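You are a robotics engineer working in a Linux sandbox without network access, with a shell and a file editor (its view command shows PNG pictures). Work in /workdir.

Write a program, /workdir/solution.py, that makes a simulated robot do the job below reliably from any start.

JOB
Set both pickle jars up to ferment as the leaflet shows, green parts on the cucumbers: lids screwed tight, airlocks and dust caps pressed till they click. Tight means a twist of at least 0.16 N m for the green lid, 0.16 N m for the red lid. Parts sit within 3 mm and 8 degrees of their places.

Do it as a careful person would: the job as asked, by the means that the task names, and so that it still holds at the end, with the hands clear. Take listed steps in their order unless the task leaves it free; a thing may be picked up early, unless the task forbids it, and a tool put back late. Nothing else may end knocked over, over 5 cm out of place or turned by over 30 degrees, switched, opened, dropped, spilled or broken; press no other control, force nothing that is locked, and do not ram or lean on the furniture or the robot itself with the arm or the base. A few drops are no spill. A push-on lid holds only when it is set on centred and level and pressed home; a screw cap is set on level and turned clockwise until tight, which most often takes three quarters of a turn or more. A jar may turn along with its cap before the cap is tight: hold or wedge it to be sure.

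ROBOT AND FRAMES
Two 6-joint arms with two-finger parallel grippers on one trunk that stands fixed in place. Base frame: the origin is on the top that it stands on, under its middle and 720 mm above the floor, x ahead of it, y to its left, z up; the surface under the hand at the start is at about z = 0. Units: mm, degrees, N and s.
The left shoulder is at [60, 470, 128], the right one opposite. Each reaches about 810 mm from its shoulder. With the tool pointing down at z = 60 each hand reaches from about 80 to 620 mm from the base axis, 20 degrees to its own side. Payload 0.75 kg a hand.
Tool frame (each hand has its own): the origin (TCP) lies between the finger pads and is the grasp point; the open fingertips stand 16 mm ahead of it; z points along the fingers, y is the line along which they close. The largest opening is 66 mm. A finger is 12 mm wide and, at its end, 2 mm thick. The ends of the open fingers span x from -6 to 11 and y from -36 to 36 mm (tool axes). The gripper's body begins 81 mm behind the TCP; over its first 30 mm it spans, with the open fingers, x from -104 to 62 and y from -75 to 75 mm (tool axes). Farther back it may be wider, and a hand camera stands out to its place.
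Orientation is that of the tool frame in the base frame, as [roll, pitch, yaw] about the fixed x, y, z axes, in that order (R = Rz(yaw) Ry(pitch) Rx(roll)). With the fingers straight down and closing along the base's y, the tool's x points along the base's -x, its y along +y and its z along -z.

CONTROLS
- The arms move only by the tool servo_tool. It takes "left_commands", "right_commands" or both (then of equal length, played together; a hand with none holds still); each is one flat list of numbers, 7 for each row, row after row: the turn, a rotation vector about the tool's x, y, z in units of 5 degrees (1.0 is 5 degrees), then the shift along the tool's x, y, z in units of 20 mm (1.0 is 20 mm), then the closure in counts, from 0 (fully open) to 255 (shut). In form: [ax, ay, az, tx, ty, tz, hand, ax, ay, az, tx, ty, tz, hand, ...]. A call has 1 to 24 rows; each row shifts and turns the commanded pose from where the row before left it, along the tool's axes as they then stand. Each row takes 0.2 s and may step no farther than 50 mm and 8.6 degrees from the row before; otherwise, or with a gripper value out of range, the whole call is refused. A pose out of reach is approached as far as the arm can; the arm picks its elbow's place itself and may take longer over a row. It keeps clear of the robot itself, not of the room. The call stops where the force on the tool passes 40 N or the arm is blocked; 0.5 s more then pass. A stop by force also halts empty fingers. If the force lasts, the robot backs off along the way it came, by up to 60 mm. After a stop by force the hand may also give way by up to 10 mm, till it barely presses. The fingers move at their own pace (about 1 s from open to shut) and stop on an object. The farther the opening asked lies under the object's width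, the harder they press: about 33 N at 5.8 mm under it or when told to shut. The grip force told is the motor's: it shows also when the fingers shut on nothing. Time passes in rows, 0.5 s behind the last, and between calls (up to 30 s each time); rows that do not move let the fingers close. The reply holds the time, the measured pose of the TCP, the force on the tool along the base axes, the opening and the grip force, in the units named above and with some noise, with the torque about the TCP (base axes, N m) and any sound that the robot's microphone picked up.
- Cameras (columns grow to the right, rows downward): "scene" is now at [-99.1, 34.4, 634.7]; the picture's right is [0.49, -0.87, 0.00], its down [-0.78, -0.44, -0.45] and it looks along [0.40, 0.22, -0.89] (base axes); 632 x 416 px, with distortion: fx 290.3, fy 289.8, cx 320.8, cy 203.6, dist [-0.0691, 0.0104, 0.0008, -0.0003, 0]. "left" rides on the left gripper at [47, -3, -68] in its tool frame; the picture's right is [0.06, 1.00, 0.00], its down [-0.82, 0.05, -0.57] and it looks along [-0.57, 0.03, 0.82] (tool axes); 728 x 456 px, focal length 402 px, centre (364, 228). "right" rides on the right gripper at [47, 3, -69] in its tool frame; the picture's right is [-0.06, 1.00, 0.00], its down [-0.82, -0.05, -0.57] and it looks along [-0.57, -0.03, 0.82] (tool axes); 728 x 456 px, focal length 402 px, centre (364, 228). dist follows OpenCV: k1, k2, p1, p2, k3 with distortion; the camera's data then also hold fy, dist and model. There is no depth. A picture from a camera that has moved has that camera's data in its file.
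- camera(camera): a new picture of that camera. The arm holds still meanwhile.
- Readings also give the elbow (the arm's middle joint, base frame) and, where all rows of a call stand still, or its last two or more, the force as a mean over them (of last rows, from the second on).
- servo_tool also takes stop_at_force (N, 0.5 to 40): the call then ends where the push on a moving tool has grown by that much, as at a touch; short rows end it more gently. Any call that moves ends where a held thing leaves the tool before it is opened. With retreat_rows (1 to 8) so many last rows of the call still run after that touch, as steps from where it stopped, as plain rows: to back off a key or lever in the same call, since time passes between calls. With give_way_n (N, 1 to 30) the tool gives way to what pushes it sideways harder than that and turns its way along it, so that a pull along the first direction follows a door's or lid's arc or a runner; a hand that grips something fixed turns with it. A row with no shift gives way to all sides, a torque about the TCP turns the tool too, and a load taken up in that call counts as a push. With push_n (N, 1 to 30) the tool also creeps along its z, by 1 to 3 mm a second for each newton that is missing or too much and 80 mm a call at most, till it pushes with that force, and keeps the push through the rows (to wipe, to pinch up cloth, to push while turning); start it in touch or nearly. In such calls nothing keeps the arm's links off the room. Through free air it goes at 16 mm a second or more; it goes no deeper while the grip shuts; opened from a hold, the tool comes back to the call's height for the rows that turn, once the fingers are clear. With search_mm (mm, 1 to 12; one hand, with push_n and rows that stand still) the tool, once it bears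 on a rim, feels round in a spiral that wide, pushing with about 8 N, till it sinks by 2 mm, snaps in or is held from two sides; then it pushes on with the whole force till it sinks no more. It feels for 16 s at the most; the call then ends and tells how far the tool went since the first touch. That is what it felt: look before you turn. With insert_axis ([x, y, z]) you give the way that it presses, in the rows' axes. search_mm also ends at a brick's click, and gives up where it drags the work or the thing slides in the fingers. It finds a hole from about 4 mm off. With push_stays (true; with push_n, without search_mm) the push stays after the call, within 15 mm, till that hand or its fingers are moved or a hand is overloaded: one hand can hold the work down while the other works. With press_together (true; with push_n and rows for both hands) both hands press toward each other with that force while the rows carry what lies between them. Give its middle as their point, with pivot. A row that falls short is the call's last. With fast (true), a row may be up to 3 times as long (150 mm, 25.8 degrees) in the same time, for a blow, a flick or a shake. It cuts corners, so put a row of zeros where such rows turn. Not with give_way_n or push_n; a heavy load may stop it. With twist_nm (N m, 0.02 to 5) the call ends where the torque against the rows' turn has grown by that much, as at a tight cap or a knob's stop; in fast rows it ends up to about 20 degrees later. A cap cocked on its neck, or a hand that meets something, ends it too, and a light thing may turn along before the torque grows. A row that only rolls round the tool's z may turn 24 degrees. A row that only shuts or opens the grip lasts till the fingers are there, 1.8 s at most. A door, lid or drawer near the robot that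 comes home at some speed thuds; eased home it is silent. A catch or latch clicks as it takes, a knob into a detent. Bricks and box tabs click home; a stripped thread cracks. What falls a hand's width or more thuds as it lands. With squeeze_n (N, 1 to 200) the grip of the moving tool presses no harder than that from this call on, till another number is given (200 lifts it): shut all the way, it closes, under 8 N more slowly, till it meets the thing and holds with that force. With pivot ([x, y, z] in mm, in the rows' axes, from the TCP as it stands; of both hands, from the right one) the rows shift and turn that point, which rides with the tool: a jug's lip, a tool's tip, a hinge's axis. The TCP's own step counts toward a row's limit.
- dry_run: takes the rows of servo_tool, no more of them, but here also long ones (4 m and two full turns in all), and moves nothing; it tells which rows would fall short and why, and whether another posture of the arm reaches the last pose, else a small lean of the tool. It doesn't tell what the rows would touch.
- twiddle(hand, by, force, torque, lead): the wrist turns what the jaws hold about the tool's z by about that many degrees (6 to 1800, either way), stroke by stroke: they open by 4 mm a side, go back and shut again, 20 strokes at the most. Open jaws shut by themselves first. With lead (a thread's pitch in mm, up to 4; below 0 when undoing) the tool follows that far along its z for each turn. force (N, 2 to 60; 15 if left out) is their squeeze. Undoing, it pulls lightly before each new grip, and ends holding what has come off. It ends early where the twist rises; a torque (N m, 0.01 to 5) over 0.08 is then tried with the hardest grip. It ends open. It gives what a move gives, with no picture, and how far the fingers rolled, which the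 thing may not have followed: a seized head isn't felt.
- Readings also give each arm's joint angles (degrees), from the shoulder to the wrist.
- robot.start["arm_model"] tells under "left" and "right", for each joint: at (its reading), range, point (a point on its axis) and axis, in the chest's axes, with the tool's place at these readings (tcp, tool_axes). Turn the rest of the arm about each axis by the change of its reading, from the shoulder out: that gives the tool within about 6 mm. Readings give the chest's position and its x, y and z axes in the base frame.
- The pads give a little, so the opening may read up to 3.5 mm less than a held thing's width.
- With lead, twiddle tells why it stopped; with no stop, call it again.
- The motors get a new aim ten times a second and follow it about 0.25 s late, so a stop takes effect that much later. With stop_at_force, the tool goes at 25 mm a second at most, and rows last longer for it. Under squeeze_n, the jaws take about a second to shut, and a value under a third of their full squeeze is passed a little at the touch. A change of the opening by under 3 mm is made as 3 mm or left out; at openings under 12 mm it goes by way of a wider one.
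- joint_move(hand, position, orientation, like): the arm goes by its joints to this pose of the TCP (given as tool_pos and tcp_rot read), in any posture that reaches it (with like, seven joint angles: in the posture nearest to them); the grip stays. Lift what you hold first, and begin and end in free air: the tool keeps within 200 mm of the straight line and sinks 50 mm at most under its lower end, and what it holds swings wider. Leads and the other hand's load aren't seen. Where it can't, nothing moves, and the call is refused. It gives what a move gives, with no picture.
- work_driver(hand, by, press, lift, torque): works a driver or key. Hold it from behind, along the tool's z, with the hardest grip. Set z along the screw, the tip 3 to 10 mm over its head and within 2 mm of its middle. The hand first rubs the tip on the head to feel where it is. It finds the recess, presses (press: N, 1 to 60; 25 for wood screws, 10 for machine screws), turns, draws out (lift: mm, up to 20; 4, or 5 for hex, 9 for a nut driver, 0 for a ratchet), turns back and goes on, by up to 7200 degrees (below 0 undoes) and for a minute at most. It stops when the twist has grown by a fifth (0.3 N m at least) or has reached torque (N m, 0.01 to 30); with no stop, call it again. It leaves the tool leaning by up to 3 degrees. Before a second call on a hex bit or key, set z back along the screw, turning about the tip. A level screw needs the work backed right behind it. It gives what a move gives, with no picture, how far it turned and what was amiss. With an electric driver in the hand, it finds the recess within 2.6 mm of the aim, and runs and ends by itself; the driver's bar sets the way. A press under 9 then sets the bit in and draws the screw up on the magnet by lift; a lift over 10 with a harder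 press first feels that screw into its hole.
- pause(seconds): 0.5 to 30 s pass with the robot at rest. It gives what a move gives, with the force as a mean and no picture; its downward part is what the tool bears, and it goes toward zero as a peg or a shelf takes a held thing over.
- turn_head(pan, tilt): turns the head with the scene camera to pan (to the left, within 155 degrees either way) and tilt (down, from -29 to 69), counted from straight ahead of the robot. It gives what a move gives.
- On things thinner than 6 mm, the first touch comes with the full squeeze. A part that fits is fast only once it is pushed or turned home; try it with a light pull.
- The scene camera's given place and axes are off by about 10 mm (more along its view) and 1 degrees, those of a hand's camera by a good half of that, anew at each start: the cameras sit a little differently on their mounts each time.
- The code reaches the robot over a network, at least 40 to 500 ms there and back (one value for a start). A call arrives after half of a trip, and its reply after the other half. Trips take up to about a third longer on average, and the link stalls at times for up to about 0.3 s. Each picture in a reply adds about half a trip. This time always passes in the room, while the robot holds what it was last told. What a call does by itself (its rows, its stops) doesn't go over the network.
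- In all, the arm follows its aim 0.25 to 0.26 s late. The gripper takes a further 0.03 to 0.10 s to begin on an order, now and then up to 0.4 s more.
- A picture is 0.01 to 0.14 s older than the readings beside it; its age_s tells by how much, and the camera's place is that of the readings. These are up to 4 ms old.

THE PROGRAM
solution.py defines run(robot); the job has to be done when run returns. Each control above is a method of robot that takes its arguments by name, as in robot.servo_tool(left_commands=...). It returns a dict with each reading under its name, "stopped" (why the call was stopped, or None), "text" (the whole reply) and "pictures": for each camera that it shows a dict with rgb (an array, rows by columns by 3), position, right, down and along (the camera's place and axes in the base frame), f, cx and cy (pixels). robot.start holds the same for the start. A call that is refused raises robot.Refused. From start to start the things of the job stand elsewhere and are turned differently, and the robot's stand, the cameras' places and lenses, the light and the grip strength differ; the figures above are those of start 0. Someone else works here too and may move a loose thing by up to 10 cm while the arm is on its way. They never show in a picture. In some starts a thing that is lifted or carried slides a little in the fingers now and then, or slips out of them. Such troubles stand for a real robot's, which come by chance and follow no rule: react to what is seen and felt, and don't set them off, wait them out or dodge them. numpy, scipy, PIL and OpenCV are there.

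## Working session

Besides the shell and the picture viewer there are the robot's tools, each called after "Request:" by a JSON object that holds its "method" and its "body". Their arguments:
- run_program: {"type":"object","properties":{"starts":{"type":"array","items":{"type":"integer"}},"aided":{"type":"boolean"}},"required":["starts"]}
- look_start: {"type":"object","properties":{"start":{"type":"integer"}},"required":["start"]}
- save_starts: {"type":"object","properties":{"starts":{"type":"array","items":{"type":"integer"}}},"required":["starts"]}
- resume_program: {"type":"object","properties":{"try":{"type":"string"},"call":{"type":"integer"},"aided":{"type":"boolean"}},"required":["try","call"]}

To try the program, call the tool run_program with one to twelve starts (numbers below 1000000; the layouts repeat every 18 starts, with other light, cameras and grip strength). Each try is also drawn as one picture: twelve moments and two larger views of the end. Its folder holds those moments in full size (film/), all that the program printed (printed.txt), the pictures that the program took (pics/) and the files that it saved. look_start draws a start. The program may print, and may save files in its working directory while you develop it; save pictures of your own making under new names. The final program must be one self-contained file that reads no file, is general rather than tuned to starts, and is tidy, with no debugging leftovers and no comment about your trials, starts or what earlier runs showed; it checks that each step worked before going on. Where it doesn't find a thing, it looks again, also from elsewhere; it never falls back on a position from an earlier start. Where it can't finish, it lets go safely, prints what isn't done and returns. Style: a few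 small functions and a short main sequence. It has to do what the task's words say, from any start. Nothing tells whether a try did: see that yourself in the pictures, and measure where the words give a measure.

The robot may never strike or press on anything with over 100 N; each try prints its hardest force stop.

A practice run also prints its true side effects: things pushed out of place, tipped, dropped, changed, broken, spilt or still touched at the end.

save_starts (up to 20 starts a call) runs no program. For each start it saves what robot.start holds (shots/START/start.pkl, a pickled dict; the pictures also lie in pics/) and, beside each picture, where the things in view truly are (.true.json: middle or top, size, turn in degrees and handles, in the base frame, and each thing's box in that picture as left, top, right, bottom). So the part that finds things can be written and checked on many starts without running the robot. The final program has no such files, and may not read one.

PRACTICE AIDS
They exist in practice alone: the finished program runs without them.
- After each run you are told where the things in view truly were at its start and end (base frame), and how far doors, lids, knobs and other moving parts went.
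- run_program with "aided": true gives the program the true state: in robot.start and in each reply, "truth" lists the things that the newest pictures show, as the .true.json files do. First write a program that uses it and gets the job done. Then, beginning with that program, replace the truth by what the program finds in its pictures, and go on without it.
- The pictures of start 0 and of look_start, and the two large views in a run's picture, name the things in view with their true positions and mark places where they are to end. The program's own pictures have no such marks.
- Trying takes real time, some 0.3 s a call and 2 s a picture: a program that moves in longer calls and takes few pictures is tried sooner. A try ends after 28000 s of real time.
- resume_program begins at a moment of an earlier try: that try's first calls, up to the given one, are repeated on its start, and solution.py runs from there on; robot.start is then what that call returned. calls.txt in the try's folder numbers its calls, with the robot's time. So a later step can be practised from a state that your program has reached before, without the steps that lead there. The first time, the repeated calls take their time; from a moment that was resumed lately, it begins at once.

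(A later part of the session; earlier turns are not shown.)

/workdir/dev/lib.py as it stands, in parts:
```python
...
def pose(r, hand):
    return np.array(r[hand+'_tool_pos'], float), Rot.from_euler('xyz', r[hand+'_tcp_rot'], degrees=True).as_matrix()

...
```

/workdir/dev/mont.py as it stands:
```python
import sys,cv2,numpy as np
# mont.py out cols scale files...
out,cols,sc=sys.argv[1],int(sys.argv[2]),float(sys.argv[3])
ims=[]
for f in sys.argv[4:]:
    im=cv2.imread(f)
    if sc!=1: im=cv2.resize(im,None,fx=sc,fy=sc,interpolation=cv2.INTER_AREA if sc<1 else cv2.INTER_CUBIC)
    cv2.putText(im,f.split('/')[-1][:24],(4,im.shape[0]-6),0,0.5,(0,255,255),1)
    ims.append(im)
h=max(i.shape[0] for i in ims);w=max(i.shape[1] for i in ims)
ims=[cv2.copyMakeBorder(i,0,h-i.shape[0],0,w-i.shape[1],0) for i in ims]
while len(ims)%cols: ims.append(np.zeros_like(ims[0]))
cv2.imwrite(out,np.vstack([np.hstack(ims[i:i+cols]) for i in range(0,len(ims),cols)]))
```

Request:
{"method": "run_program", "body": {"starts": [0,1,2]}}

```text
start 0: the program ran to its end; ended at 159 s after 139 calls; force stops 0; side effects: none; picture: runs/004_start0/film.png
truly, at the start (base frame, mm): cucumber jar middle [320.0, 365.0, 65.0], turned -90.0 degrees; pickle weight middle [225.0, 255.0, 24.0], turned -90.0 degrees; airlock float middle [220.0, 503.0, 29.0], turned -90.0 degrees; onion jar middle [320.0, 5.0, 65.0], turned -90.0 degrees; pickle weight middle [225.0, 115.0, 24.0], turned -90.0 degrees; airlock float middle [220.0, -133.0, 29.0], turned -90.0 degrees; green lid middle [226.0, 345.0, 24.0], turned -90.0 degrees; green airlock middle [295.0, 460.0, 51.0], turned -90.0 degrees; green dust cap middle [220.0, 433.0, 18.0], turned -90.0 degrees; red lid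 middle [226.0, 25.0, 24.0], turned -90.0 degrees; red airlock middle [295.0, -90.0, 51.0], turned -90.0 degrees; red dust cap middle [220.0, -63.0, 18.0], turned -90.0 degrees; teal gym shorts middle [409.0, -324.0, 34.0], its own corners (two of the hem, then the upper outer ends) [[363.0, -314.0, 1.0], [372.0, -443.0, 1.0], [476.0, -442.0, 5.0], [502.0, -294.0, 2.0]], the middle of its top edge [429.0, -400.0, 1.0], 18% lying open; jar stand middle [330.0, 185.0, 27.0], turned -90.0 degrees; pickling board middle [300.0, 185.0, 11.0], turned -90.0 degrees; pickling leaflet middle [583.0, 510.0, 133.0], turned -98.0 degrees
truly, at the end (base frame, mm): cucumber jar middle [320.0, 365.0, 65.0], turned -90.0 degrees; pickle weight middle [225.0, 255.0, 24.0], turned -90.0 degrees; airlock float middle [220.0, 503.0, 29.0], turned -90.0 degrees; onion jar middle [320.0, 5.0, 65.0], turned -90.0 degrees; pickle weight middle [225.0, 115.0, 24.0], turned -90.0 degrees; airlock float middle [220.0, -133.0, 29.0], turned -90.0 degrees; green lid middle [226.0, 345.0, 24.0], turned -90.0 degrees; green airlock middle [295.0, 460.0, 51.0], turned -90.0 degrees; green dust cap middle [220.0, 433.0, 18.0], turned -90.0 degrees; red lid middle [226.0, 25.0, 24.0], turned -90.0 degrees; red airlock middle [295.0, -90.0, 51.0], turned -90.0 degrees; red dust cap middle [220.0, -63.0, 18.0], turned -90.0 degrees; jar stand middle [330.0, 185.0, 27.0], turned -90.0 degrees; teal gym shorts middle [409.0, -324.0, 34.0], its own corners (two of the hem, then the upper outer ends) [[363.0, -314.0, 1.0], [372.0, -443.0, 1.0], [476.0, -442.0, 5.0], [502.0, -294.0, 2.0]], the middle of its top edge [429.0, -400.0, 1.0], 18% lying open; pickling board middle [300.0, 185.0, 11.0], turned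 -90.0 degrees; pickling leaflet middle [583.0, 510.0, 133.0], turned -98.0 degrees
0 66.0
60 50.0
120 35.0
180 19.0
255 0.0
0 66.0

start 1: the program ran to its end; ended at 140 s after 139 calls; force stops 0; side effects: none; picture: runs/004_start1/film.png
truly, at the start (base frame, mm): cucumber jar middle [320.0, 365.0, 65.0], turned -90.0 degrees; pickle weight middle [225.0, 255.0, 24.0], turned -90.0 degrees; airlock float middle [220.0, 503.0, 29.0], turned -90.0 degrees; onion jar middle [320.0, 5.0, 65.0], turned -90.0 degrees; pickle weight middle [225.0, 115.0, 24.0], turned -90.0 degrees; airlock float middle [220.0, -133.0, 29.0], turned -90.0 degrees; green lid middle [226.0, 345.0, 24.0], turned -90.0 degrees; green airlock middle [295.0, 460.0, 51.0], turned -90.0 degrees; green dust cap middle [220.0, 433.0, 18.0], turned -90.0 degrees; red lid middle [226.0, 25.0, 24.0], turned -90.0 degrees; red airlock middle [295.0, -90.0, 51.0], turned -90.0 degrees; red dust cap middle [220.0, -63.0, 18.0], turned -90.0 degrees; teal gym shorts middle [409.0, -324.0, 34.0], its own corners (two of the hem, then the upper outer ends) [[363.0, -314.0, 1.0], [372.0, -443.0, 1.0], [476.0, -442.0, 5.0], [502.0, -294.0, 2.0]], the middle of its top edge [429.0, -400.0, 1.0], 18% lying open; jar stand middle [330.0, 185.0, 27.0], turned -90.0 degrees; pickling board middle [300.0, 185.0, 11.0], turned -90.0 degrees; pickling leaflet middle [543.0, 540.0, 133.0], turned -91.0 degrees
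truly, at the end (base frame, mm): cucumber jar middle [320.0, 365.0, 65.0], turned -90.0 degrees; pickle weight middle [225.0, 255.0, 24.0], turned -90.0 degrees; airlock float middle [220.0, 503.0, 29.0], turned -90.0 degrees; onion jar middle [320.0, 5.0, 65.0], turned -90.0 degrees; pickle weight middle [225.0, 115.0, 24.0], turned -90.0 degrees; airlock float middle [220.0, -133.0, 29.0], turned -90.0 degrees; green lid middle [226.0, 345.0, 24.0], turned -90.0 degrees; green airlock middle [295.0, 460.0, 51.0], turned -90.0 degrees; green dust cap middle [220.0, 433.0, 18.0], turned -90.0 degrees; red lid middle [226.0, 25.0, 24.0], turned -90.0 degrees; red airlock middle [295.0, -90.0, 51.0], turned -90.0 degrees; red dust cap middle [220.0, -63.0, 18.0], turned -90.0 degrees; jar stand middle [330.0, 185.0, 27.0], turned -90.0 degrees; teal gym shorts middle [409.0, -324.0, 34.0], its own corners (two of the hem, then the upper outer ends) [[363.0, -314.0, 1.0], [372.0, -443.0, 1.0], [476.0, -442.0, 5.0], [502.0, -294.0, 2.0]], the middle of its top edge [429.0, -400.0, 1.0], 18% lying open; pickling board middle [300.0, 185.0, 11.0], turned -90.0 degrees; pickling leaflet middle [543.0, 540.0, 133.0], turned -91.0 degrees
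0 65.9
60 49.9
120 35.0
180 19.0
255 0.0
0 65.9

start 2: the program ran to its end; ended at 141 s after 139 calls; force stops 0; side effects: none; picture: runs/004_start2/film.png
truly, at the start (base frame, mm): cucumber jar middle [320.0, 365.0, 65.0], turned -90.0 degrees; pickle weight middle [225.0, 255.0, 24.0], turned -90.0 degrees; airlock float middle [220.0, 503.0, 29.0], turned -90.0 degrees; onion jar middle [320.0, 5.0, 65.0], turned -90.0 degrees; pickle weight middle [225.0, 115.0, 24.0], turned -90.0 degrees; airlock float middle [220.0, -133.0, 29.0], turned -90.0 degrees; green lid middle [226.0, 345.0, 24.0], turned -90.0 degrees; green airlock middle [295.0, 460.0, 51.0], turned -90.0 degrees; green dust cap middle [220.0, 433.0, 18.0], turned -90.0 degrees; red lid middle [226.0, 25.0, 24.0], turned -90.0 degrees; red airlock middle [295.0, -90.0, 51.0], turned -90.0 degrees; red dust cap middle [220.0, -63.0, 18.0], turned -90.0 degrees; teal gym shorts middle [409.0, -324.0, 34.0], its own corners (two of the hem, then the upper outer ends) [[363.0, -314.0, 1.0], [372.0, -443.0, 1.0], [476.0, -442.0, 5.0], [502.0, -294.0, 2.0]], the middle of its top edge [429.0, -400.0, 1.0], 18% lying open; pickling leaflet middle [555.0, 435.0, 133.0], turned -90.0 degrees; jar stand middle [330.0, 185.0, 27.0], turned -90.0 degrees; pickling board middle [300.0, 185.0, 11.0], turned -90.0 degrees
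truly, at the end (base frame, mm): cucumber jar middle [320.0, 365.0, 65.0], turned -90.0 degrees; pickle weight middle [225.0, 255.0, 24.0], turned -90.0 degrees; airlock float middle [220.0, 503.0, 29.0], turned -90.0 degrees; onion jar middle [320.0, 5.0, 65.0], turned -90.0 degrees; pickle weight middle [225.0, 115.0, 24.0], turned -90.0 degrees; airlock float middle [220.0, -133.0, 29.0], turned -90.0 degrees; green lid middle [226.0, 345.0, 24.0], turned -90.0 degrees; green airlock middle [295.0, 460.0, 51.0], turned -90.0 degrees; green dust cap middle [220.0, 433.0, 18.0], turned -90.0 degrees; red lid middle [226.0, 25.0, 24.0], turned -90.0 degrees; red airlock middle [295.0, -90.0, 51.0], turned -90.0 degrees; red dust cap middle [220.0, -63.0, 18.0], turned -90.0 degrees; jar stand middle [330.0, 185.0, 27.0], turned -90.0 degrees; teal gym shorts middle [409.0, -324.0, 34.0], its own corners (two of the hem, then the upper outer ends) [[363.0, -314.0, 1.0], [372.0, -443.0, 1.0], [476.0, -442.0, 5.0], [502.0, -294.0, 2.0]], the middle of its top edge [429.0, -400.0, 1.0], 18% lying open; pickling board middle [300.0, 185.0, 11.0], turned -90.0 degrees; pickling leaflet middle [555.0, 435.0, 133.0], turned -90.0 degrees
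0 66.0
60 49.9
120 35.0
180 18.9
255 0.0
0 66.0
```

```bash
cd /workdir/runs/004_start1/pics; ls *left.png | tr '\n' ' '; python3 /workdir/dev/mont.py /tmp/a.png 3 0.8 $(ls *left.png | sed -n '2p;4p;6p;8p;9p;10p;11p;12p;13p')
```

```text
000_left.png 004_left.png 008_left.png 011_left.png 014_left.png 018_left.png 021_left.png 023_left.png 026_left.png 028_left.png 030_left.png 033_left.png 035_left.png 038_left.png 040_left.png 042_left.png 044_left.png 047_left.png 049_left.png 051_left.png 054_left.png 056_left.png 059_left.png 061_left.png 063_left.png 065_left.png 067_left.png 070_left.png 072_left.png 075_left.png 077_left.png 079_left.png 081_left.png 084_left.png 086_left.png 088_left.png 090_left.png 093_left.png 095_left.png 098_left.png 100_left.png 103_left.png 106_left.png 108_left.png 110_left.png 112_left.png 114_left.png 117_left.png 119_left.png 121_left.png 124_left.png 126_left.png 128_left.png 130_left.png 133_left.png 135_left.png 137_left.png 139_left.png 142_left.png 144_left.png 146_left.png 149_left.png 151_left.png 153_left.png 155_left.png 158_left.png 160_left.png 
```

View /tmp/a.png

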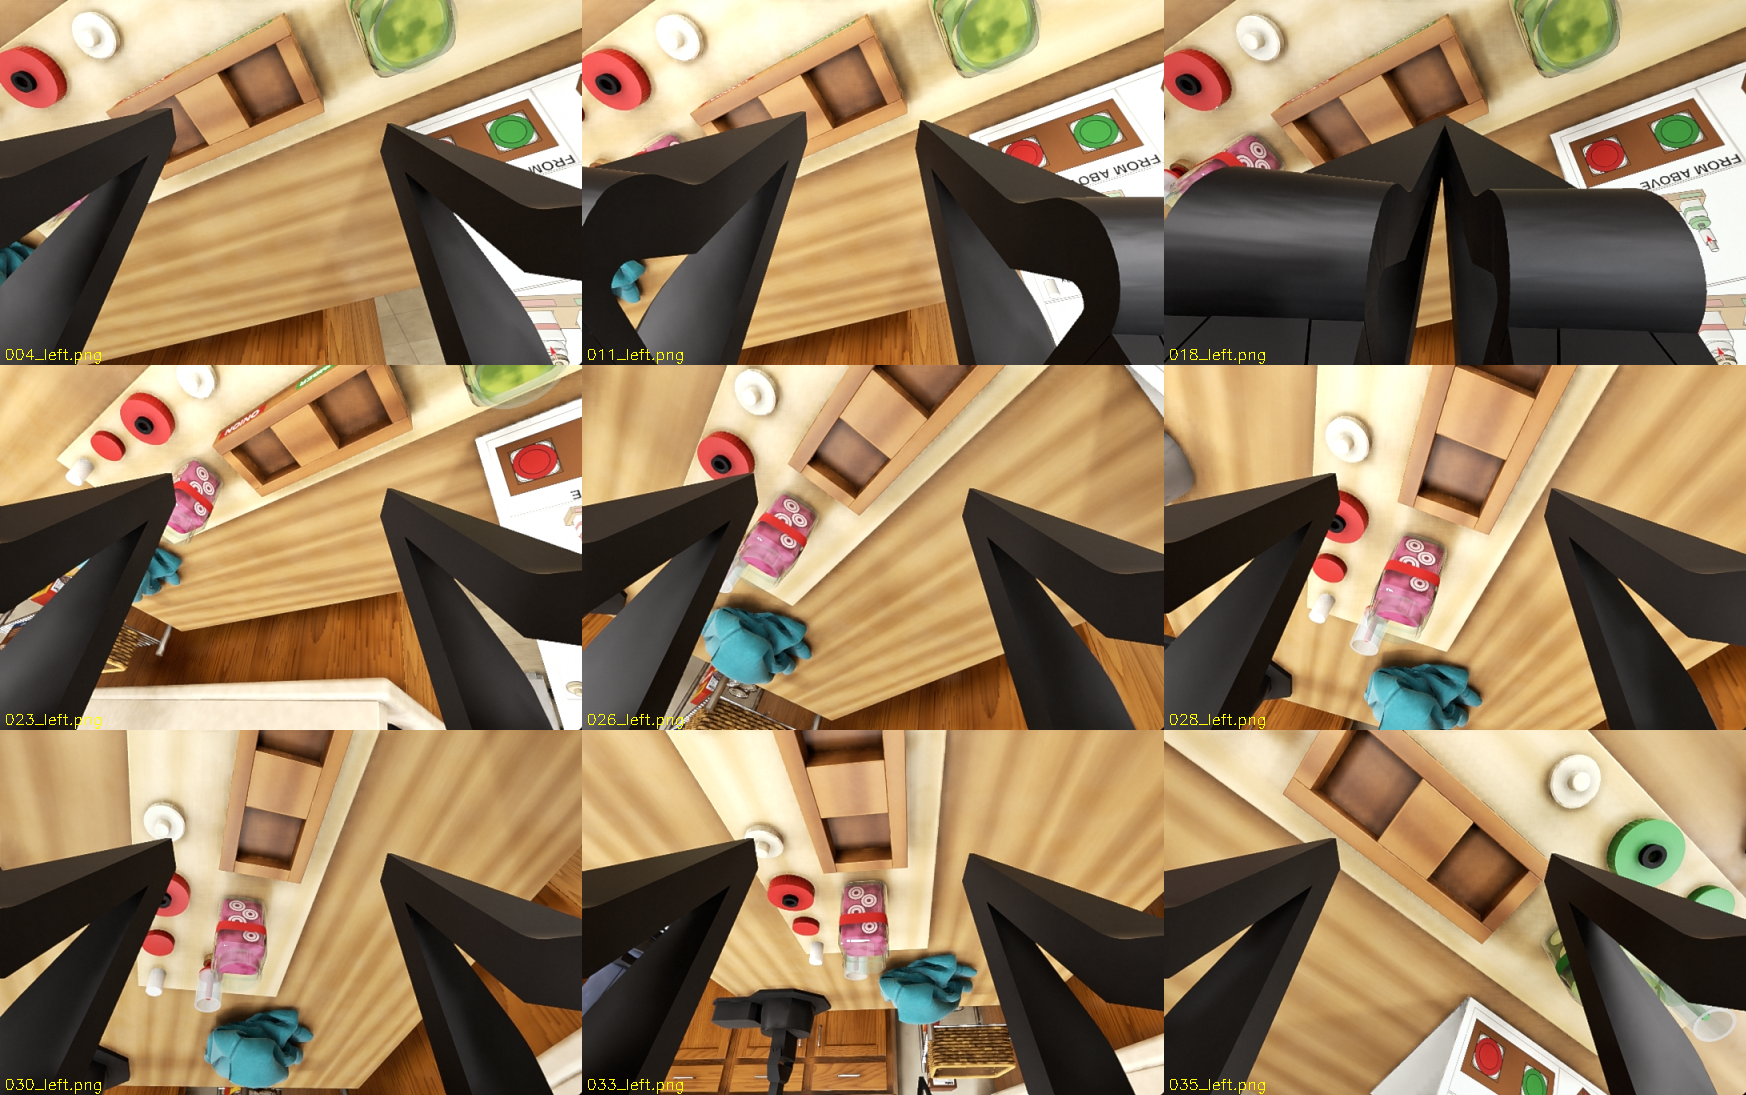

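```bash
cd /workdir; cat > dev/vis.py <<'EOF'
import numpy as np, cv2, pickle
from scipy.spatial.transform import Rotation as Rot
from scipy.ndimage import map_coordinates

def T(p=(0,0,0), R=np.eye(3)):
    M=np.eye(4); M[:3,:3]=R; M[:3,3]=p; return M
def exp6(x):
    return T(x[:3], Rot.from_rotvec(x[3:6],degrees=True).as_matrix())
def log6(M):
    return np.r_[M[:3,3], Rot.from_matrix(M[:3,:3]).as_rotvec(degrees=True)]
inv=np.linalg.inv
def campose(pic):
    R=np.array([pic['right'],pic['down'],pic['along']],float).T
    return T(pic['position'], Rot.from_matrix(R).as_matrix())
def toolpose(r,h='left'):
    return T(r[h+'_tool_pos'], Rot.from_euler('xyz', r[h+'_tcp_rot'], degrees=True).as_matrix())
def seg(a,b,step=4):
    a,b=np.array(a,float),np.array(b,float); L=np.linalg.norm(b-a); n=step if step>10 else max(3,int(L/step))
    t=np.linspace(0.06,0.94,n)[:,None]
    return np.stack([a+t*(b-a), np.tile((b-a)/L,(n,1))],1)
def rect(cx,cy,z,sx,sy,n=(14,14)):
    c=[(cx-sx/2,cy-sy/2,z),(cx+sx/2,cy-sy/2,z),(cx+sx/2,cy+sy/2,z),(cx-sx/2,cy+sy/2,z)]
    return np.concatenate([seg(c[i],c[(i+1)%4],n[i%2]) for i in range(4)])
def circle(cx,cy,z,r,n=48):
    a=np.arange(n)*2*np.pi/n
    return np.stack([np.c_[cx+r*np.cos(a),cy+r*np.sin(a),np.full(n,z)], np.c_[-np.sin(a),np.cos(a),0*a]],1)
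class Pic:
    def __init__(s,pic,dark=True):
        s.rgb=pic['rgb']; s.f=pic['f']; s.c=np.array([pic['cx'],pic['cy']])-0.5; s.T=campose(pic)
        s.img=cv2.GaussianBlur(s.rgb.astype(np.float32),(0,0),0.8)
        g=s.img.max(2)
        m=(g<75)&((g-s.img.min(2))<28)
        m=cv2.morphologyEx(m.astype(np.uint8),cv2.MORPH_OPEN,np.ones((5,5)))
        m[:120]=0
        s.mask=cv2.dilate(m,np.ones((11,11))) if dark else m*0
    def px(s,P):
        return s.c+s.f*P[...,:2]/np.maximum(P[...,2:],1)
    def proj(s,E,M):
        P=E[:,0]@M[:3,:3].T+M[:3,3]; D=E[:,1]@M[:3,:3].T
        u=s.px(P); t=s.px(P+D*0.1)-u; t/=np.linalg.norm(t,axis=1,keepdims=True)+1e-9
        return u,np.c_[t[:,1],-t[:,0]]
    def ok(s,u,m=3):
        h,w=s.mask.shape
        k=(u[...,0]>m)&(u[...,0]<w-m-1)&(u[...,1]>m)&(u[...,1]<h-m-1)
        return k&(s.mask[np.clip(u[...,1],0,h-1).astype(int),np.clip(u[...,0],0,w-1).astype(int)]==0)
    def sample(s,u):
        return cv2.remap(s.img,u[...,0].astype(np.float32),u[...,1].astype(np.float32),cv2.INTER_LINEAR,borderMode=cv2.BORDER_REPLICATE)
    def profile(s,u,n,w):
        o=np.arange(-w-1,w+1.01,0.5)
        t=np.c_[-n[:,1],n[:,0]]
        U=u[:,None]+o[None,:,None]*n[:,None]
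        v=sum(s.sample(U+k*t[:,None]) for k in (-1.5,0,1.5))/3
        g=np.linalg.norm(v[:,2:]-v[:,:-2],axis=2)
        return o[1:-1],g*s.ok(U[:,1:-1])
    def edges(s,u,n,w):
        o,g=s.profile(u,n,w)
        pk=(g[:,1:-1]>g[:,:-2])&(g[:,1:-1]>=g[:,2:])&(g[:,:-2]>0)&(g[:,2:]>0)
        sc=pk*np.minimum(g[:,1:-1],25)*np.exp(-0.5*(o[1:-1]/(0.6*w))**2)
        i=sc.argmax(1)+1; r=np.arange(len(u))
        a,b,c=g[r,i-1],g[r,i],g[r,i+1]
        d=o[i]+0.5*0.5*(a-c)/np.minimum(a-2*b+c,-1e-6)
        return d, np.clip((b-3)/8,0,1)*(sc.max(1)>0)*s.ok(u)
    def coarse(s,E,Ms,span=50):
        gx=cv2.Sobel(s.img,-1,1,0)/8; gy=cv2.Sobel(s.img,-1,0,1)/8
        maps=[]
        for a in np.arange(12)*np.pi/12:
            g=np.minimum(np.linalg.norm(gx*np.cos(a)+gy*np.sin(a),axis=2),14)-0.7*np.minimum(np.linalg.norm(-gx*np.sin(a)+gy*np.cos(a),axis=2),14)
            g=cv2.GaussianBlur(np.maximum(g,0).astype(np.float32)*(s.mask==0),(0,0),2)
            maps.append(np.pad(g,2*span))
        best=(-1,)
        h,w=s.mask.shape
        for M in Ms:
            u,n=s.proj(E,M); b=np.round(np.arctan2(n[:,1],n[:,0])/np.pi*12).astype(int)%12
            acc=np.zeros((2*span+1,)*2,np.float32)
            for (x,y),k in zip(np.round(u).astype(int),b):
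                if -span<=x<w+span and -span<=y<h+span: acc+=maps[k][y+span:y+3*span+1,x+span:x+3*span+1]
            i=np.unravel_index(acc.argmax(),acc.shape)
            if acc.max()>best[0]: best=(acc.max(),M,i[1]-span,i[0]-span)
        sc,M,dx,dy=best
        k=s.ok(s.proj(E,M)[0]); 
        P=(E[k,0]@M[:3,:3].T+M[:3,3]).mean(0); u=s.px(P)+[dx,dy]
        q=np.r_[(u-s.c)/s.f,1]
        return T(R=Rot.align_vectors([q],[P])[0].as_matrix())@M
def fit(views,model,x0,sig,ws=(10,6,4,3,2,2)):
    # model(x)-> list of (E,M) per view
    x=np.array(x0,float); sig=np.array(sig,float)
    for w in ws:
        obs=[]
        for v,(E,M) in zip(views,model(x)):
            u,n=v.proj(E,M); d,wt=v.edges(u,n,w); obs.append((u+d[:,None]*n,n,wt))
        def res(x): return np.concatenate([((v.proj(E,M)[0]-o[0])*o[1]).sum(1) for v,(E,M),o in zip(views,model(x),obs)])
        wt=np.concatenate([o[2] for o in obs])
        r=res(x); J=np.stack([(res(x+1e-3*e)-r)/1e-3 for e in np.eye(len(x))],1)
        dx=0*x
        for _ in range(5):
            rr=r+J@dx; W=wt/(1+(rr/(0.25*w))**2)**2
            H=J.T@(J*W[:,None])+np.diag(1/sig**2)
            dx=-np.linalg.solve(H,J.T@(W*r)+(x-x0)/sig**2)
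        x=x+dx
    rr=r+J@dx
    return x,dict(n=int((wt*(abs(rr)<1)).sum()),tot=int((wt>0).sum()),rms=np.sqrt((W*rr**2).sum()/W.sum()),cov=inv(H))
def draw(v,EMs,sc=2,cols=[(0,255,255),(255,0,255),(255,0,0)]):
    im=cv2.resize(v.rgb[...,::-1],None,fx=sc,fy=sc,interpolation=cv2.INTER_CUBIC)
    for i,(E,M) in enumerate(EMs):
        for u in v.proj(E,M)[0]:
            if abs(u).max()<2000: cv2.circle(im,tuple(np.round(((u+0.5)*sc-0.5)*16).astype(int)),12,cols[i%len(cols)],-1,cv2.LINE_AA,4)
    return im
EOF
cat > dev/a1.py <<'EOF'
from vis import *
import sys
def world(g):
    ps,pc,lr,lz=g
    return np.concatenate([rect(330,185,42,92,200,(16,36)),rect(330,185+pc,42,ps,ps),rect(330,185-pc,42,ps,ps),rect(300,185,12,220,710,(30,100)),circle(226,345,lz,lr),circle(226,25,lz,lr)])
log=pickle.load(open('../runs/004_start1/log.pkl','rb'))
pics=[e for e in log if e['call']=='camera']
g=[62,52,29.5,29]
ims=[]
for e in pics[6:12]:
    v=Pic(e['r']['pictures']['left']); E=world(g)
    M=v.coarse(E,[exp6([0,0,dz,0,0,a])@inv(v.T) for a in (-4,-2,0,2,4) for dz in (-10,0,10)])
    x,info=fit([v],lambda x:[(world(x[6:]),exp6(x)@M)],[0]*6+g,[20]*3+[5]*3+[3]*4)
    M=exp6(x)@M
    print(x[6:].round(2),info['n'],info['tot'],info['rms'].round(2),log6(inv(v.T)@inv(M)).round(1))
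    ims.append(draw(v,[(world(x[6:]),M)],1))
cv2.imwrite('/tmp/a.png',np.vstack([np.hstack(ims[i:i+2]) for i in (0,2,4)]))
EOF
cd dev; python3 a1.py
```

```text
[60.65 55.04 29.18 28.07] 375 378 0.15 [ -2.    3.8 -10.2  -0.1  -1.5  -2.4]
[60.91 55.19 29.13 28.83] 280 298 0.16 [ 1.   5.1 -9.6 -1.4 -1.6 -2.1]
[60.98 55.2  29.34 28.93] 247 265 0.16 [ 1.   4.5 -8.7 -2.  -1.2 -1.9]
[60.89 55.2  29.26 28.86] 265 274 0.16 [-0.2  4.6 -8.2 -1.6 -1.1 -1.8]
[60.77 55.17 29.11 28.44] 291 315 0.17 [ 1.2  6.1 -9.1 -2.9  1.6 -0.6]
[60.77 55.29 29.27 29.07] 322 341 0.18 [  4.2   6.3 -13.2   3.6  -0.7  -1.5]
```

View /tmp/a.png

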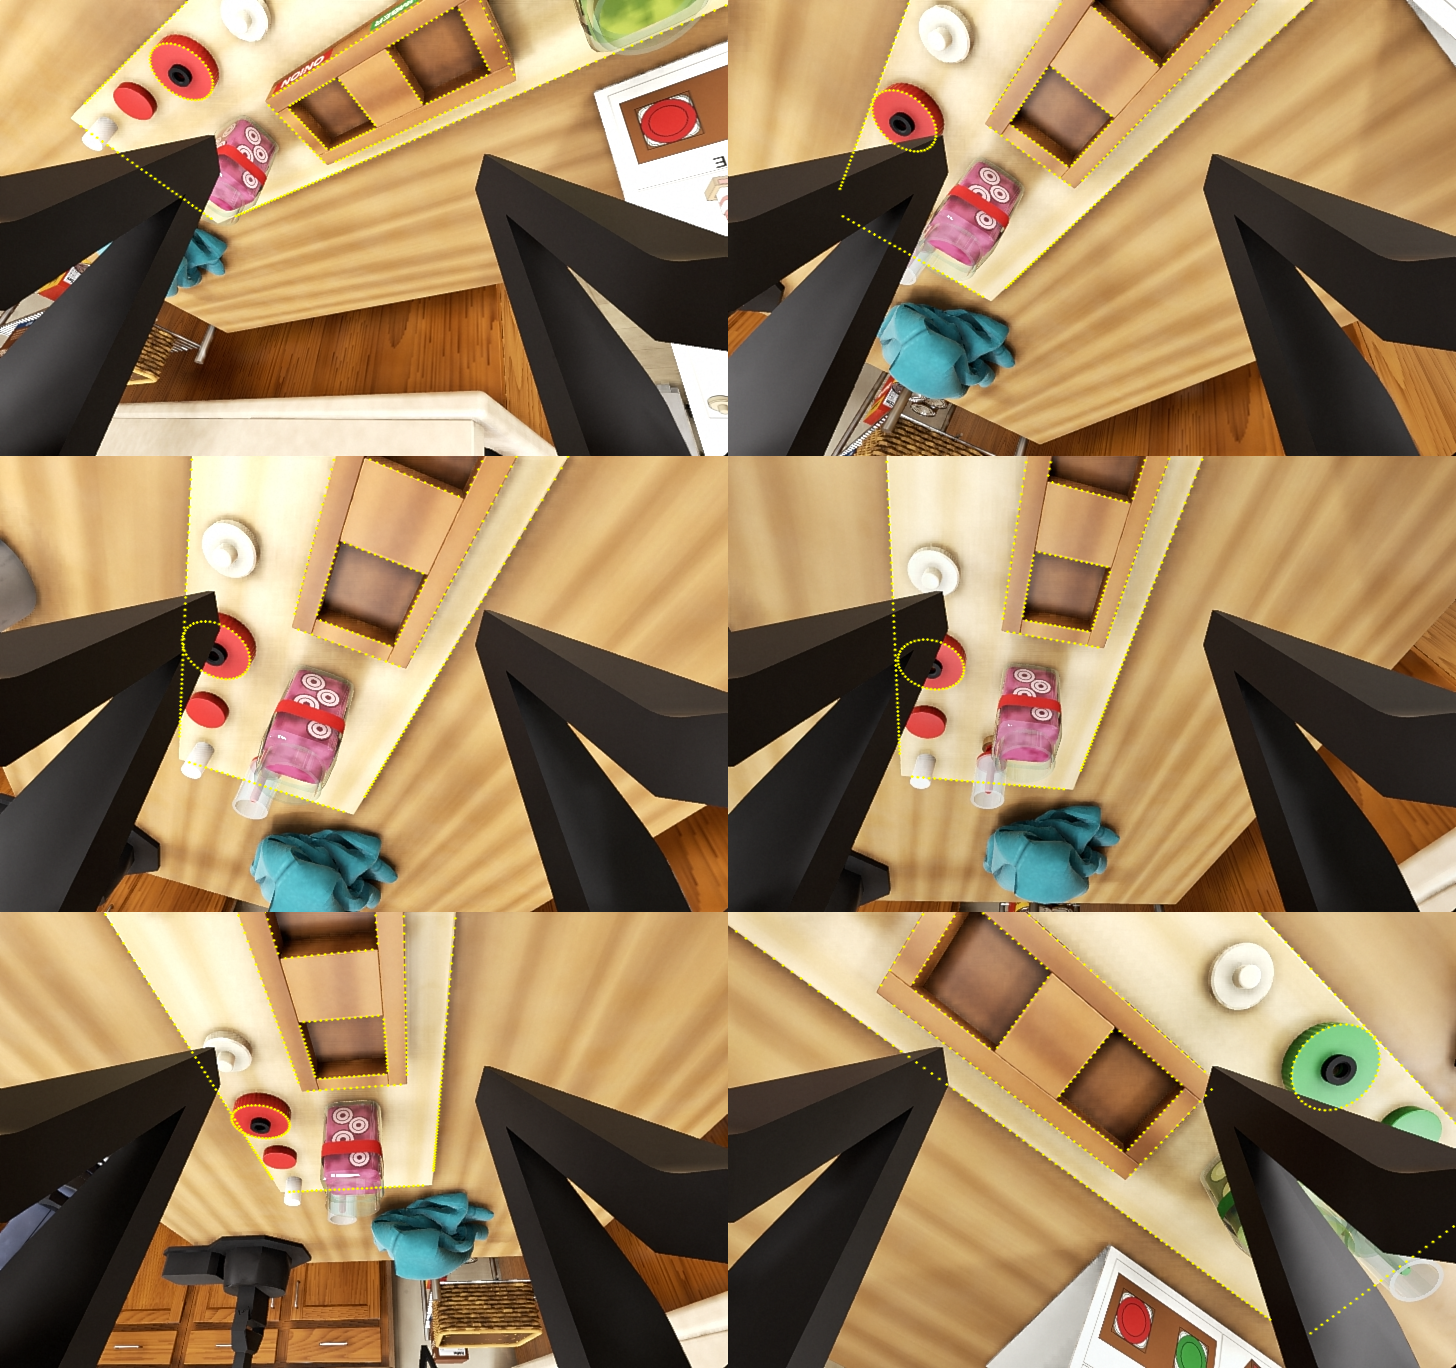

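```bash
cd /workdir/dev; cat >> vis.py <<'EOF'

def world():
    return np.concatenate([rect(330,185,42,92,200,(16,36)),rect(330,240,42,60.9,60.9),rect(330,130,42,60.9,60.9),rect(300,185,12,220,710,(30,100)),circle(226,345,29,29.3),circle(226,25,29,29.3)])
def truecam(v,E=None,guess=None):
    E=world() if E is None else E
    G=v.T if guess is None else guess
    M=v.coarse(E,[exp6([0,0,dz,0,0,a])@inv(G) for a in (-6,-4,-2,0,2,4,6) for dz in (-10,0,10)])
    x,info=fit([v],lambda x:[(E,exp6(x)@M)],[0]*6,[20]*3+[5]*3)
    return inv(exp6(x)@M),info
class Kin:
    def __init__(s,start,h='left'):
        m=start['arm_model'][h]; k=[0,1,3,4,5,6]
        s.at=np.array(m['at'])[k]; s.pt=np.array(m['point'])[k]+[0,0,128]; s.ax=np.array(m['axis'])[k]
        s.ax/=np.linalg.norm(s.ax,axis=1,keepdims=True)
        s.T0=T(np.array(m['tcp'])+[0,0,128],Rot.from_matrix(np.array(m['tool_axes']).T).as_matrix())
    def chain(s,q):
        M=np.eye(4); P=[];A=[]
        for p,a,d in zip(s.pt,s.ax,q-s.at):
            P.append(M[:3,:3]@p+M[:3,3]); A.append(M[:3,:3]@a)
            R=Rot.from_rotvec(a*d,degrees=True).as_matrix(); M=M@T(p-R@p,R)
        return M@s.T0,np.array(P),np.array(A)
    def fk(s,q): return s.chain(q)[0]
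    def jac(s,q):
        M,P,A=s.chain(q); return np.vstack([np.cross(A,M[:3,3]-P).T*np.pi/180,A.T])
    def ik(s,M,q):
        q=np.array(q,float)
        for _ in range(12):
            F=s.fk(q); e=np.r_[M[:3,3]-F[:3,3],Rot.from_matrix(M[:3,:3]@F[:3,:3].T).as_rotvec(degrees=True)]
            q=q+np.clip(np.linalg.solve(s.jac(q),e),-20,20)
        return q
def joints(r,h='left'): return np.array(r[h+'_joint angles'])[[0,1,3,4,5,6]]
EOF
cat > a2.py <<'EOF'
from vis import *
import sys
for run in sys.argv[1:]:
    log=pickle.load(open(f'../runs/{run}/log.pkl','rb'))
    K=Kin(log[0]['r']); out=[]
    for i,e in enumerate(log):
        if e['call']!='camera': continue
        v=Pic(e['r']['pictures']['left']); C,info=truecam(v)
        r=e['r'] if 'left_tool_pos' in e['r'] else log[i-1]['r']
        out.append(dict(C=C,Cr=v.T,tool=toolpose(r),q=joints(r),cmd=T(*e['meta']['left']),info=info,w=r['left_width'],F=r['left_ft_force']))
    pickle.dump((K,out),open(f'/tmp/{run}.pkl','wb'))
    print(run,list(e['r'].keys())[:8],[(o['info']['n'],o['info']['tot']) for o in out if o['info']['n']<0.85*o['info']['tot']])
    print(np.array([log6(inv(K.fk(o['q']))@o['tool']) for o in out]).std(0).round(2), np.array([log6(inv(o['tool'])@o['Cr']) for o in out]).mean(0).round(2),np.array([log6(inv(o['tool'])@o['Cr']) for o in out]).std(0).round(2))
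EOF
time python3 a2.py 004_start0 004_start1 004_start2
```

```text
004_start0 ['stopped', 'text', 'taken', 'pictures'] []
[0.21 0.23 0.24 0.05 0.05 0.05] [ 47.08  -3.01 -67.51 -28.08 -26.4   83.59] [0.35 0.33 0.35 0.1  0.09 0.07]
004_start1 ['stopped', 'text', 'taken', 'pictures'] [(212, 271), (210, 252), (181, 244), (140, 236), (213, 257)]
[0.19 0.19 0.26 0.05 0.05 0.05] [ 47.07  -2.63 -67.22 -28.1  -26.47  83.65] [0.34 0.31 0.36 0.07 0.07 0.06]
004_start2 ['stopped', 'text', 'taken', 'pictures'] [(141, 198), (131, 176), (139, 186)]
[0.22 0.21 0.22 0.05 0.05 0.05] [ 47.18  -2.65 -67.38 -28.07 -26.38  83.69] [0.32 0.26 0.27 0.12 0.08 0.06]
real	0m57.953s
user	0m50.469s
sys	0m7.661s
```

```bash
cd /workdir/dev; cat > a3.py <<'EOF'
from vis import *
from scipy.optimize import least_squares
np.set_printoptions(suppress=True,linewidth=200)
import sys
for run in sys.argv[1:]:
    K,out=pickle.load(open(f'/tmp/{run}.pkl','rb'))
    mount=exp6(np.array([47.1,-2.7,-67.4,-28.08,-26.42,83.65]))
    for o in out:
        o['q']=K.ik(o['tool'],o['q']); o['qc']=K.ik(o['cmd'],o['q'])
    out=[o for o in out if o['info']['n']>0.85*o['info']['tot']]
    def grav(q):
        M,P,A=K.chain(q)
        pts=[(P[1]+P[2])/2,(P[2]+P[4])/2,(P[4]+M[:3,3])/2,(M@[60,0,-90,1])[:3]]; ms=[0.8,1.0,0.7,0.15]; first=[1,2,4,5]
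        tau=np.zeros(6)
        for p,m,f in zip(pts,ms,first):
            for j in range(f+1 if f!=2 else 4): tau[j]+=np.cross(p-P[j],[0,0,-9.81*m])@A[j]/1000
        return tau
    G=np.array([grav(o['q']) for o in out]); S=np.sign(np.array([o['qc']-o['q'] for o in out]))
    def pred(x,i,mode):
        o=out[i]; dq=x[:6].copy()
        if mode>=1: dq+=x[12:18]*G[i]
        if mode>=2: dq+=x[18:24]*S[i]
        if mode>=3: dq+=x[24:30]*np.sign(G[i])*[0,0,0,1,1,1]
        return K.fk(o['q']+dq)@mount@exp6(x[6:12])
    for mode in (0,1,2,3):
        def res(x): return np.concatenate([np.r_[(pred(x,i,mode)@inv(mount))[:3,3]-(o['C']@inv(mount))[:3,3],3*log6(inv(pred(x,i,mode))@o['C'])[3:]] for i,o in enumerate(out)]+[x*0.05])
        r=least_squares(res,np.zeros(30),loss='soft_l1')
        e=r.fun[:-30].reshape(-1,6)/[1,1,1,3,3,3]
        print(run,mode,'std',e.std(0).round(2),'\n  off',r.x[:6].round(2),'mount',r.x[6:12].round(2),'\n  comp',r.x[12:18].round(2),'back',r.x[18:24].round(2),r.x[27:30].round(2))
    print('cmd-q',np.abs([o['qc']-o['q'] for o in out]).mean(0).round(2))
EOF
python3 a3.py 004_start0 004_start1 004_start2
```

```text
004_start0 0 std [0.52 0.5  0.57 0.14 0.1  0.09] 
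  off [-1.07 -0.04 -0.06  2.26  0.59  2.15] mount [-4.16  2.97 -5.16 -0.08 -0.57  1.09] 
  comp [0. 0. 0. 0. 0. 0.] back [0. 0. 0. 0. 0. 0.] [0. 0. 0.]
004_start0 1 std [0.53 0.47 0.54 0.14 0.1  0.09] 
  off [-1.06 -0.03 -1.55  2.25  0.52  2.16] mount [-4.15  3.14 -5.39 -0.08 -0.57  1.08] 
  comp [ 0.   -0.    0.39 -0.34 -0.45 -0.46] back [0. 0. 0. 0. 0. 0.] [0. 0. 0.]
004_start0 2 std [0.5  0.46 0.53 0.15 0.1  0.08] 
  off [-1.07 -0.01 -1.12  2.23  0.53  2.16] mount [-4.16  3.13 -5.38 -0.08 -0.57  1.09] 
  comp [-0.   -0.01  0.28 -0.31 -0.38 -1.2 ] back [0.01 0.01 0.03 0.03 0.04 0.02] [0. 0. 0.]
004_start0 3 std [0.5  0.45 0.53 0.15 0.1  0.09] 
  off [-1.07 -0.01 -1.14  2.23  0.54  2.16] mount [-4.17  3.09 -5.33 -0.08 -0.58  1.09] 
  comp [-0.   -0.    0.29 -0.51 -0.32 -5.64] back [0.01 0.01 0.04 0.03 0.04 0.02] [ 0.03 -0.01  0.04]
cmd-q [0.1  0.31 0.37 0.22 0.2  0.27]
004_start1 0 std [0.44 0.65 0.78 0.09 0.12 0.08] 
  off [-0.94 -0.53  0.83  3.3  -1.07 -1.05] mount [  2.37   5.34 -10.14   0.39   0.83  -0.51] 
  comp [0. 0. 0. 0. 0. 0.] back [0. 0. 0. 0. 0. 0.] [0. 0. 0.]
004_start1 1 std [0.42 0.59 0.62 0.1  0.12 0.09] 
  off [-0.94 -0.56  4.93  3.31 -1.15 -1.05] mount [  2.35   5.63 -10.45   0.4    0.83  -0.51] 
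  comp [ 0.   -0.   -1.02  0.15  0.44  3.16] back [0. 0. 0. 0. 0. 0.] [0. 0. 0.]
004_start1 2 std [0.41 0.6  0.62 0.1  0.13 0.09] 
  off [-0.94 -0.56  4.96  3.29 -1.16 -1.05] mount [  2.35   5.66 -10.49   0.39   0.82  -0.51] 
  comp [-0.   -0.   -1.02  0.2   0.44  3.08] back [ 0.01 -0.    0.    0.03 -0.    0.01] [0. 0. 0.]
004_start1 3 std [0.41 0.59 0.62 0.1  0.13 0.09] 
  off [-0.94 -0.56  4.93  3.29 -1.15 -1.06] mount [  2.35   5.64 -10.47   0.39   0.82  -0.51] 
  comp [-0.   -0.   -1.02  0.21  0.53  0.31] back [ 0.01 -0.    0.    0.03 -0.    0.01] [-0.   -0.01  0.03]
cmd-q [0.11 0.41 0.42 0.24 0.24 0.28]
004_start2 0 std [0.44 0.43 0.73 0.16 0.13 0.09] 
  off [-1.07 -0.4   0.07  2.5   0.1   0.53] mount [-2.21  6.74 -4.35 -0.12 -0.45  1.23] 
  comp [0. 0. 0. 0. 0. 0.] back [0. 0. 0. 0. 0. 0.] [0. 0. 0.]
004_start2 1 std [0.44 0.44 0.72 0.15 0.13 0.09] 
  off [-1.08 -0.47  0.71  2.5   0.1   0.54] mount [-2.21  6.72 -4.31 -0.11 -0.46  1.24] 
  comp [-0.    0.01 -0.16  0.12  0.09  1.71] back [0. 0. 0. 0. 0. 0.] [0. 0. 0.]
004_start2 2 std [0.44 0.43 0.6  0.15 0.11 0.09] 
  off [-1.09 -0.42  1.5   2.53  0.11  0.54] mount [-2.25  6.68 -4.31 -0.11 -0.44  1.26] 
  comp [ 0.    0.   -0.36  0.12  0.2   1.22] back [ 0.    0.06  0.05 -0.01  0.02  0.02] [0. 0. 0.]
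004_start2 3 std [0.42 0.43 0.6  0.15 0.11 0.09] 
  off [-1.09 -0.42  1.46  2.5   0.12  0.55] mount [-2.25  6.65 -4.27 -0.11 -0.46  1.27] 
  comp [ 0.    0.   -0.35 -0.18  0.5  -1.73] back [0.   0.06 0.05 0.01 0.01 0.02] [ 0.04 -0.04  0.03]
cmd-q [0.15 0.39 0.52 0.43 0.26 0.36]
```

```bash
cd /workdir/dev; cat > a4.py <<'EOF'
from vis import *
np.set_printoptions(suppress=True,linewidth=200)
mount0=exp6(np.array([47.1,-2.7,-67.4,-28.08,-26.42,83.65]))
dm={0:[-4.16,2.97,-5.16,-0.08,-0.57,1.09],1:[2.37,5.34,-10.14,0.39,0.83,-0.51],2:[-2.21,6.74,-4.35,-0.12,-0.45,1.23]}
views=[];ws=[];sid=[]
for s in range(3):
    log=pickle.load(open(f'../runs/004_start{s}/log.pkl','rb'))
    idx=[i for i,e in enumerate(log) if e['call']=='camera']
    for i in idx[:4]+idx[8:11]:
        views.append(Pic(log[i]['r']['pictures']['left'],False)); ws.append(log[i-1]['r']['left_width']); sid.append(s)
# initial: back-project hand-picked points of start 0 on y=+-33
M=mount0@exp6(np.array(dm[0])); v=views[0]
def bp(u,y):
    d=M[:3,:3]@np.r_[(np.array(u)-v.c)/v.f,1]; return M[:3,3]+d*(y-M[1,3])/d[1]
for u,y in [((247,139),-33),((251,178),-33),((152,452),-33),((527,155),33),((515,191),33),((618,452),33),((236,139),-35),((0,202),-45),((534,156),35),((727,237),45)]: print(u,bp(u,y).round(1))
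def finger(g,w):
    E=[]
    for sg,h in ((-1,g[:12]),(1,g[12:])):
        A=[h[0],sg*w/2,h[1]];B=[h[2],sg*w/2,h[3]];C=[h[4],sg*w/2,-25]
        D=[h[5],sg*(w/2+h[6]),12];F=[h[7],sg*(w/2+h[8]),-12]
        E+= [seg(A,B,12),seg(B,C,30),seg(D,F,30)]
    return np.concatenate(E)
g0=[6,16,-6,16,-15,7,3.5,13,10,0,0,0]*2
ims=[]
for k in (0,3,7,10,14,17):
    ims.append(draw(views[k],[(finger(g0,ws[k]),inv(mount0@exp6(np.array(dm[sid[k]]))))],1))
cv2.imwrite('/tmp/a.png',np.vstack([np.hstack(ims[i:i+2]) for i in (0,2,4)]))
EOF
python3 a4.py
```

```text
(247, 139) [  8.2 -33.   17.7]
(251, 178) [ -1.7 -33.   16.6]
(152, 452) [ -9.3 -33.  -46.5]
(527, 155) [ 8.7 33.  12.9]
(515, 191) [-1.4 33.  13.7]
(618, 452) [-12.3  33.  -44.1]
(236, 139) [  9.  -35.   15.7]
(0, 202) [ 23.2 -45.  -36.2]
(534, 156) [ 8.2 35.  13.5]
(727, 237) [ 16.1  45.  -28.6]
```

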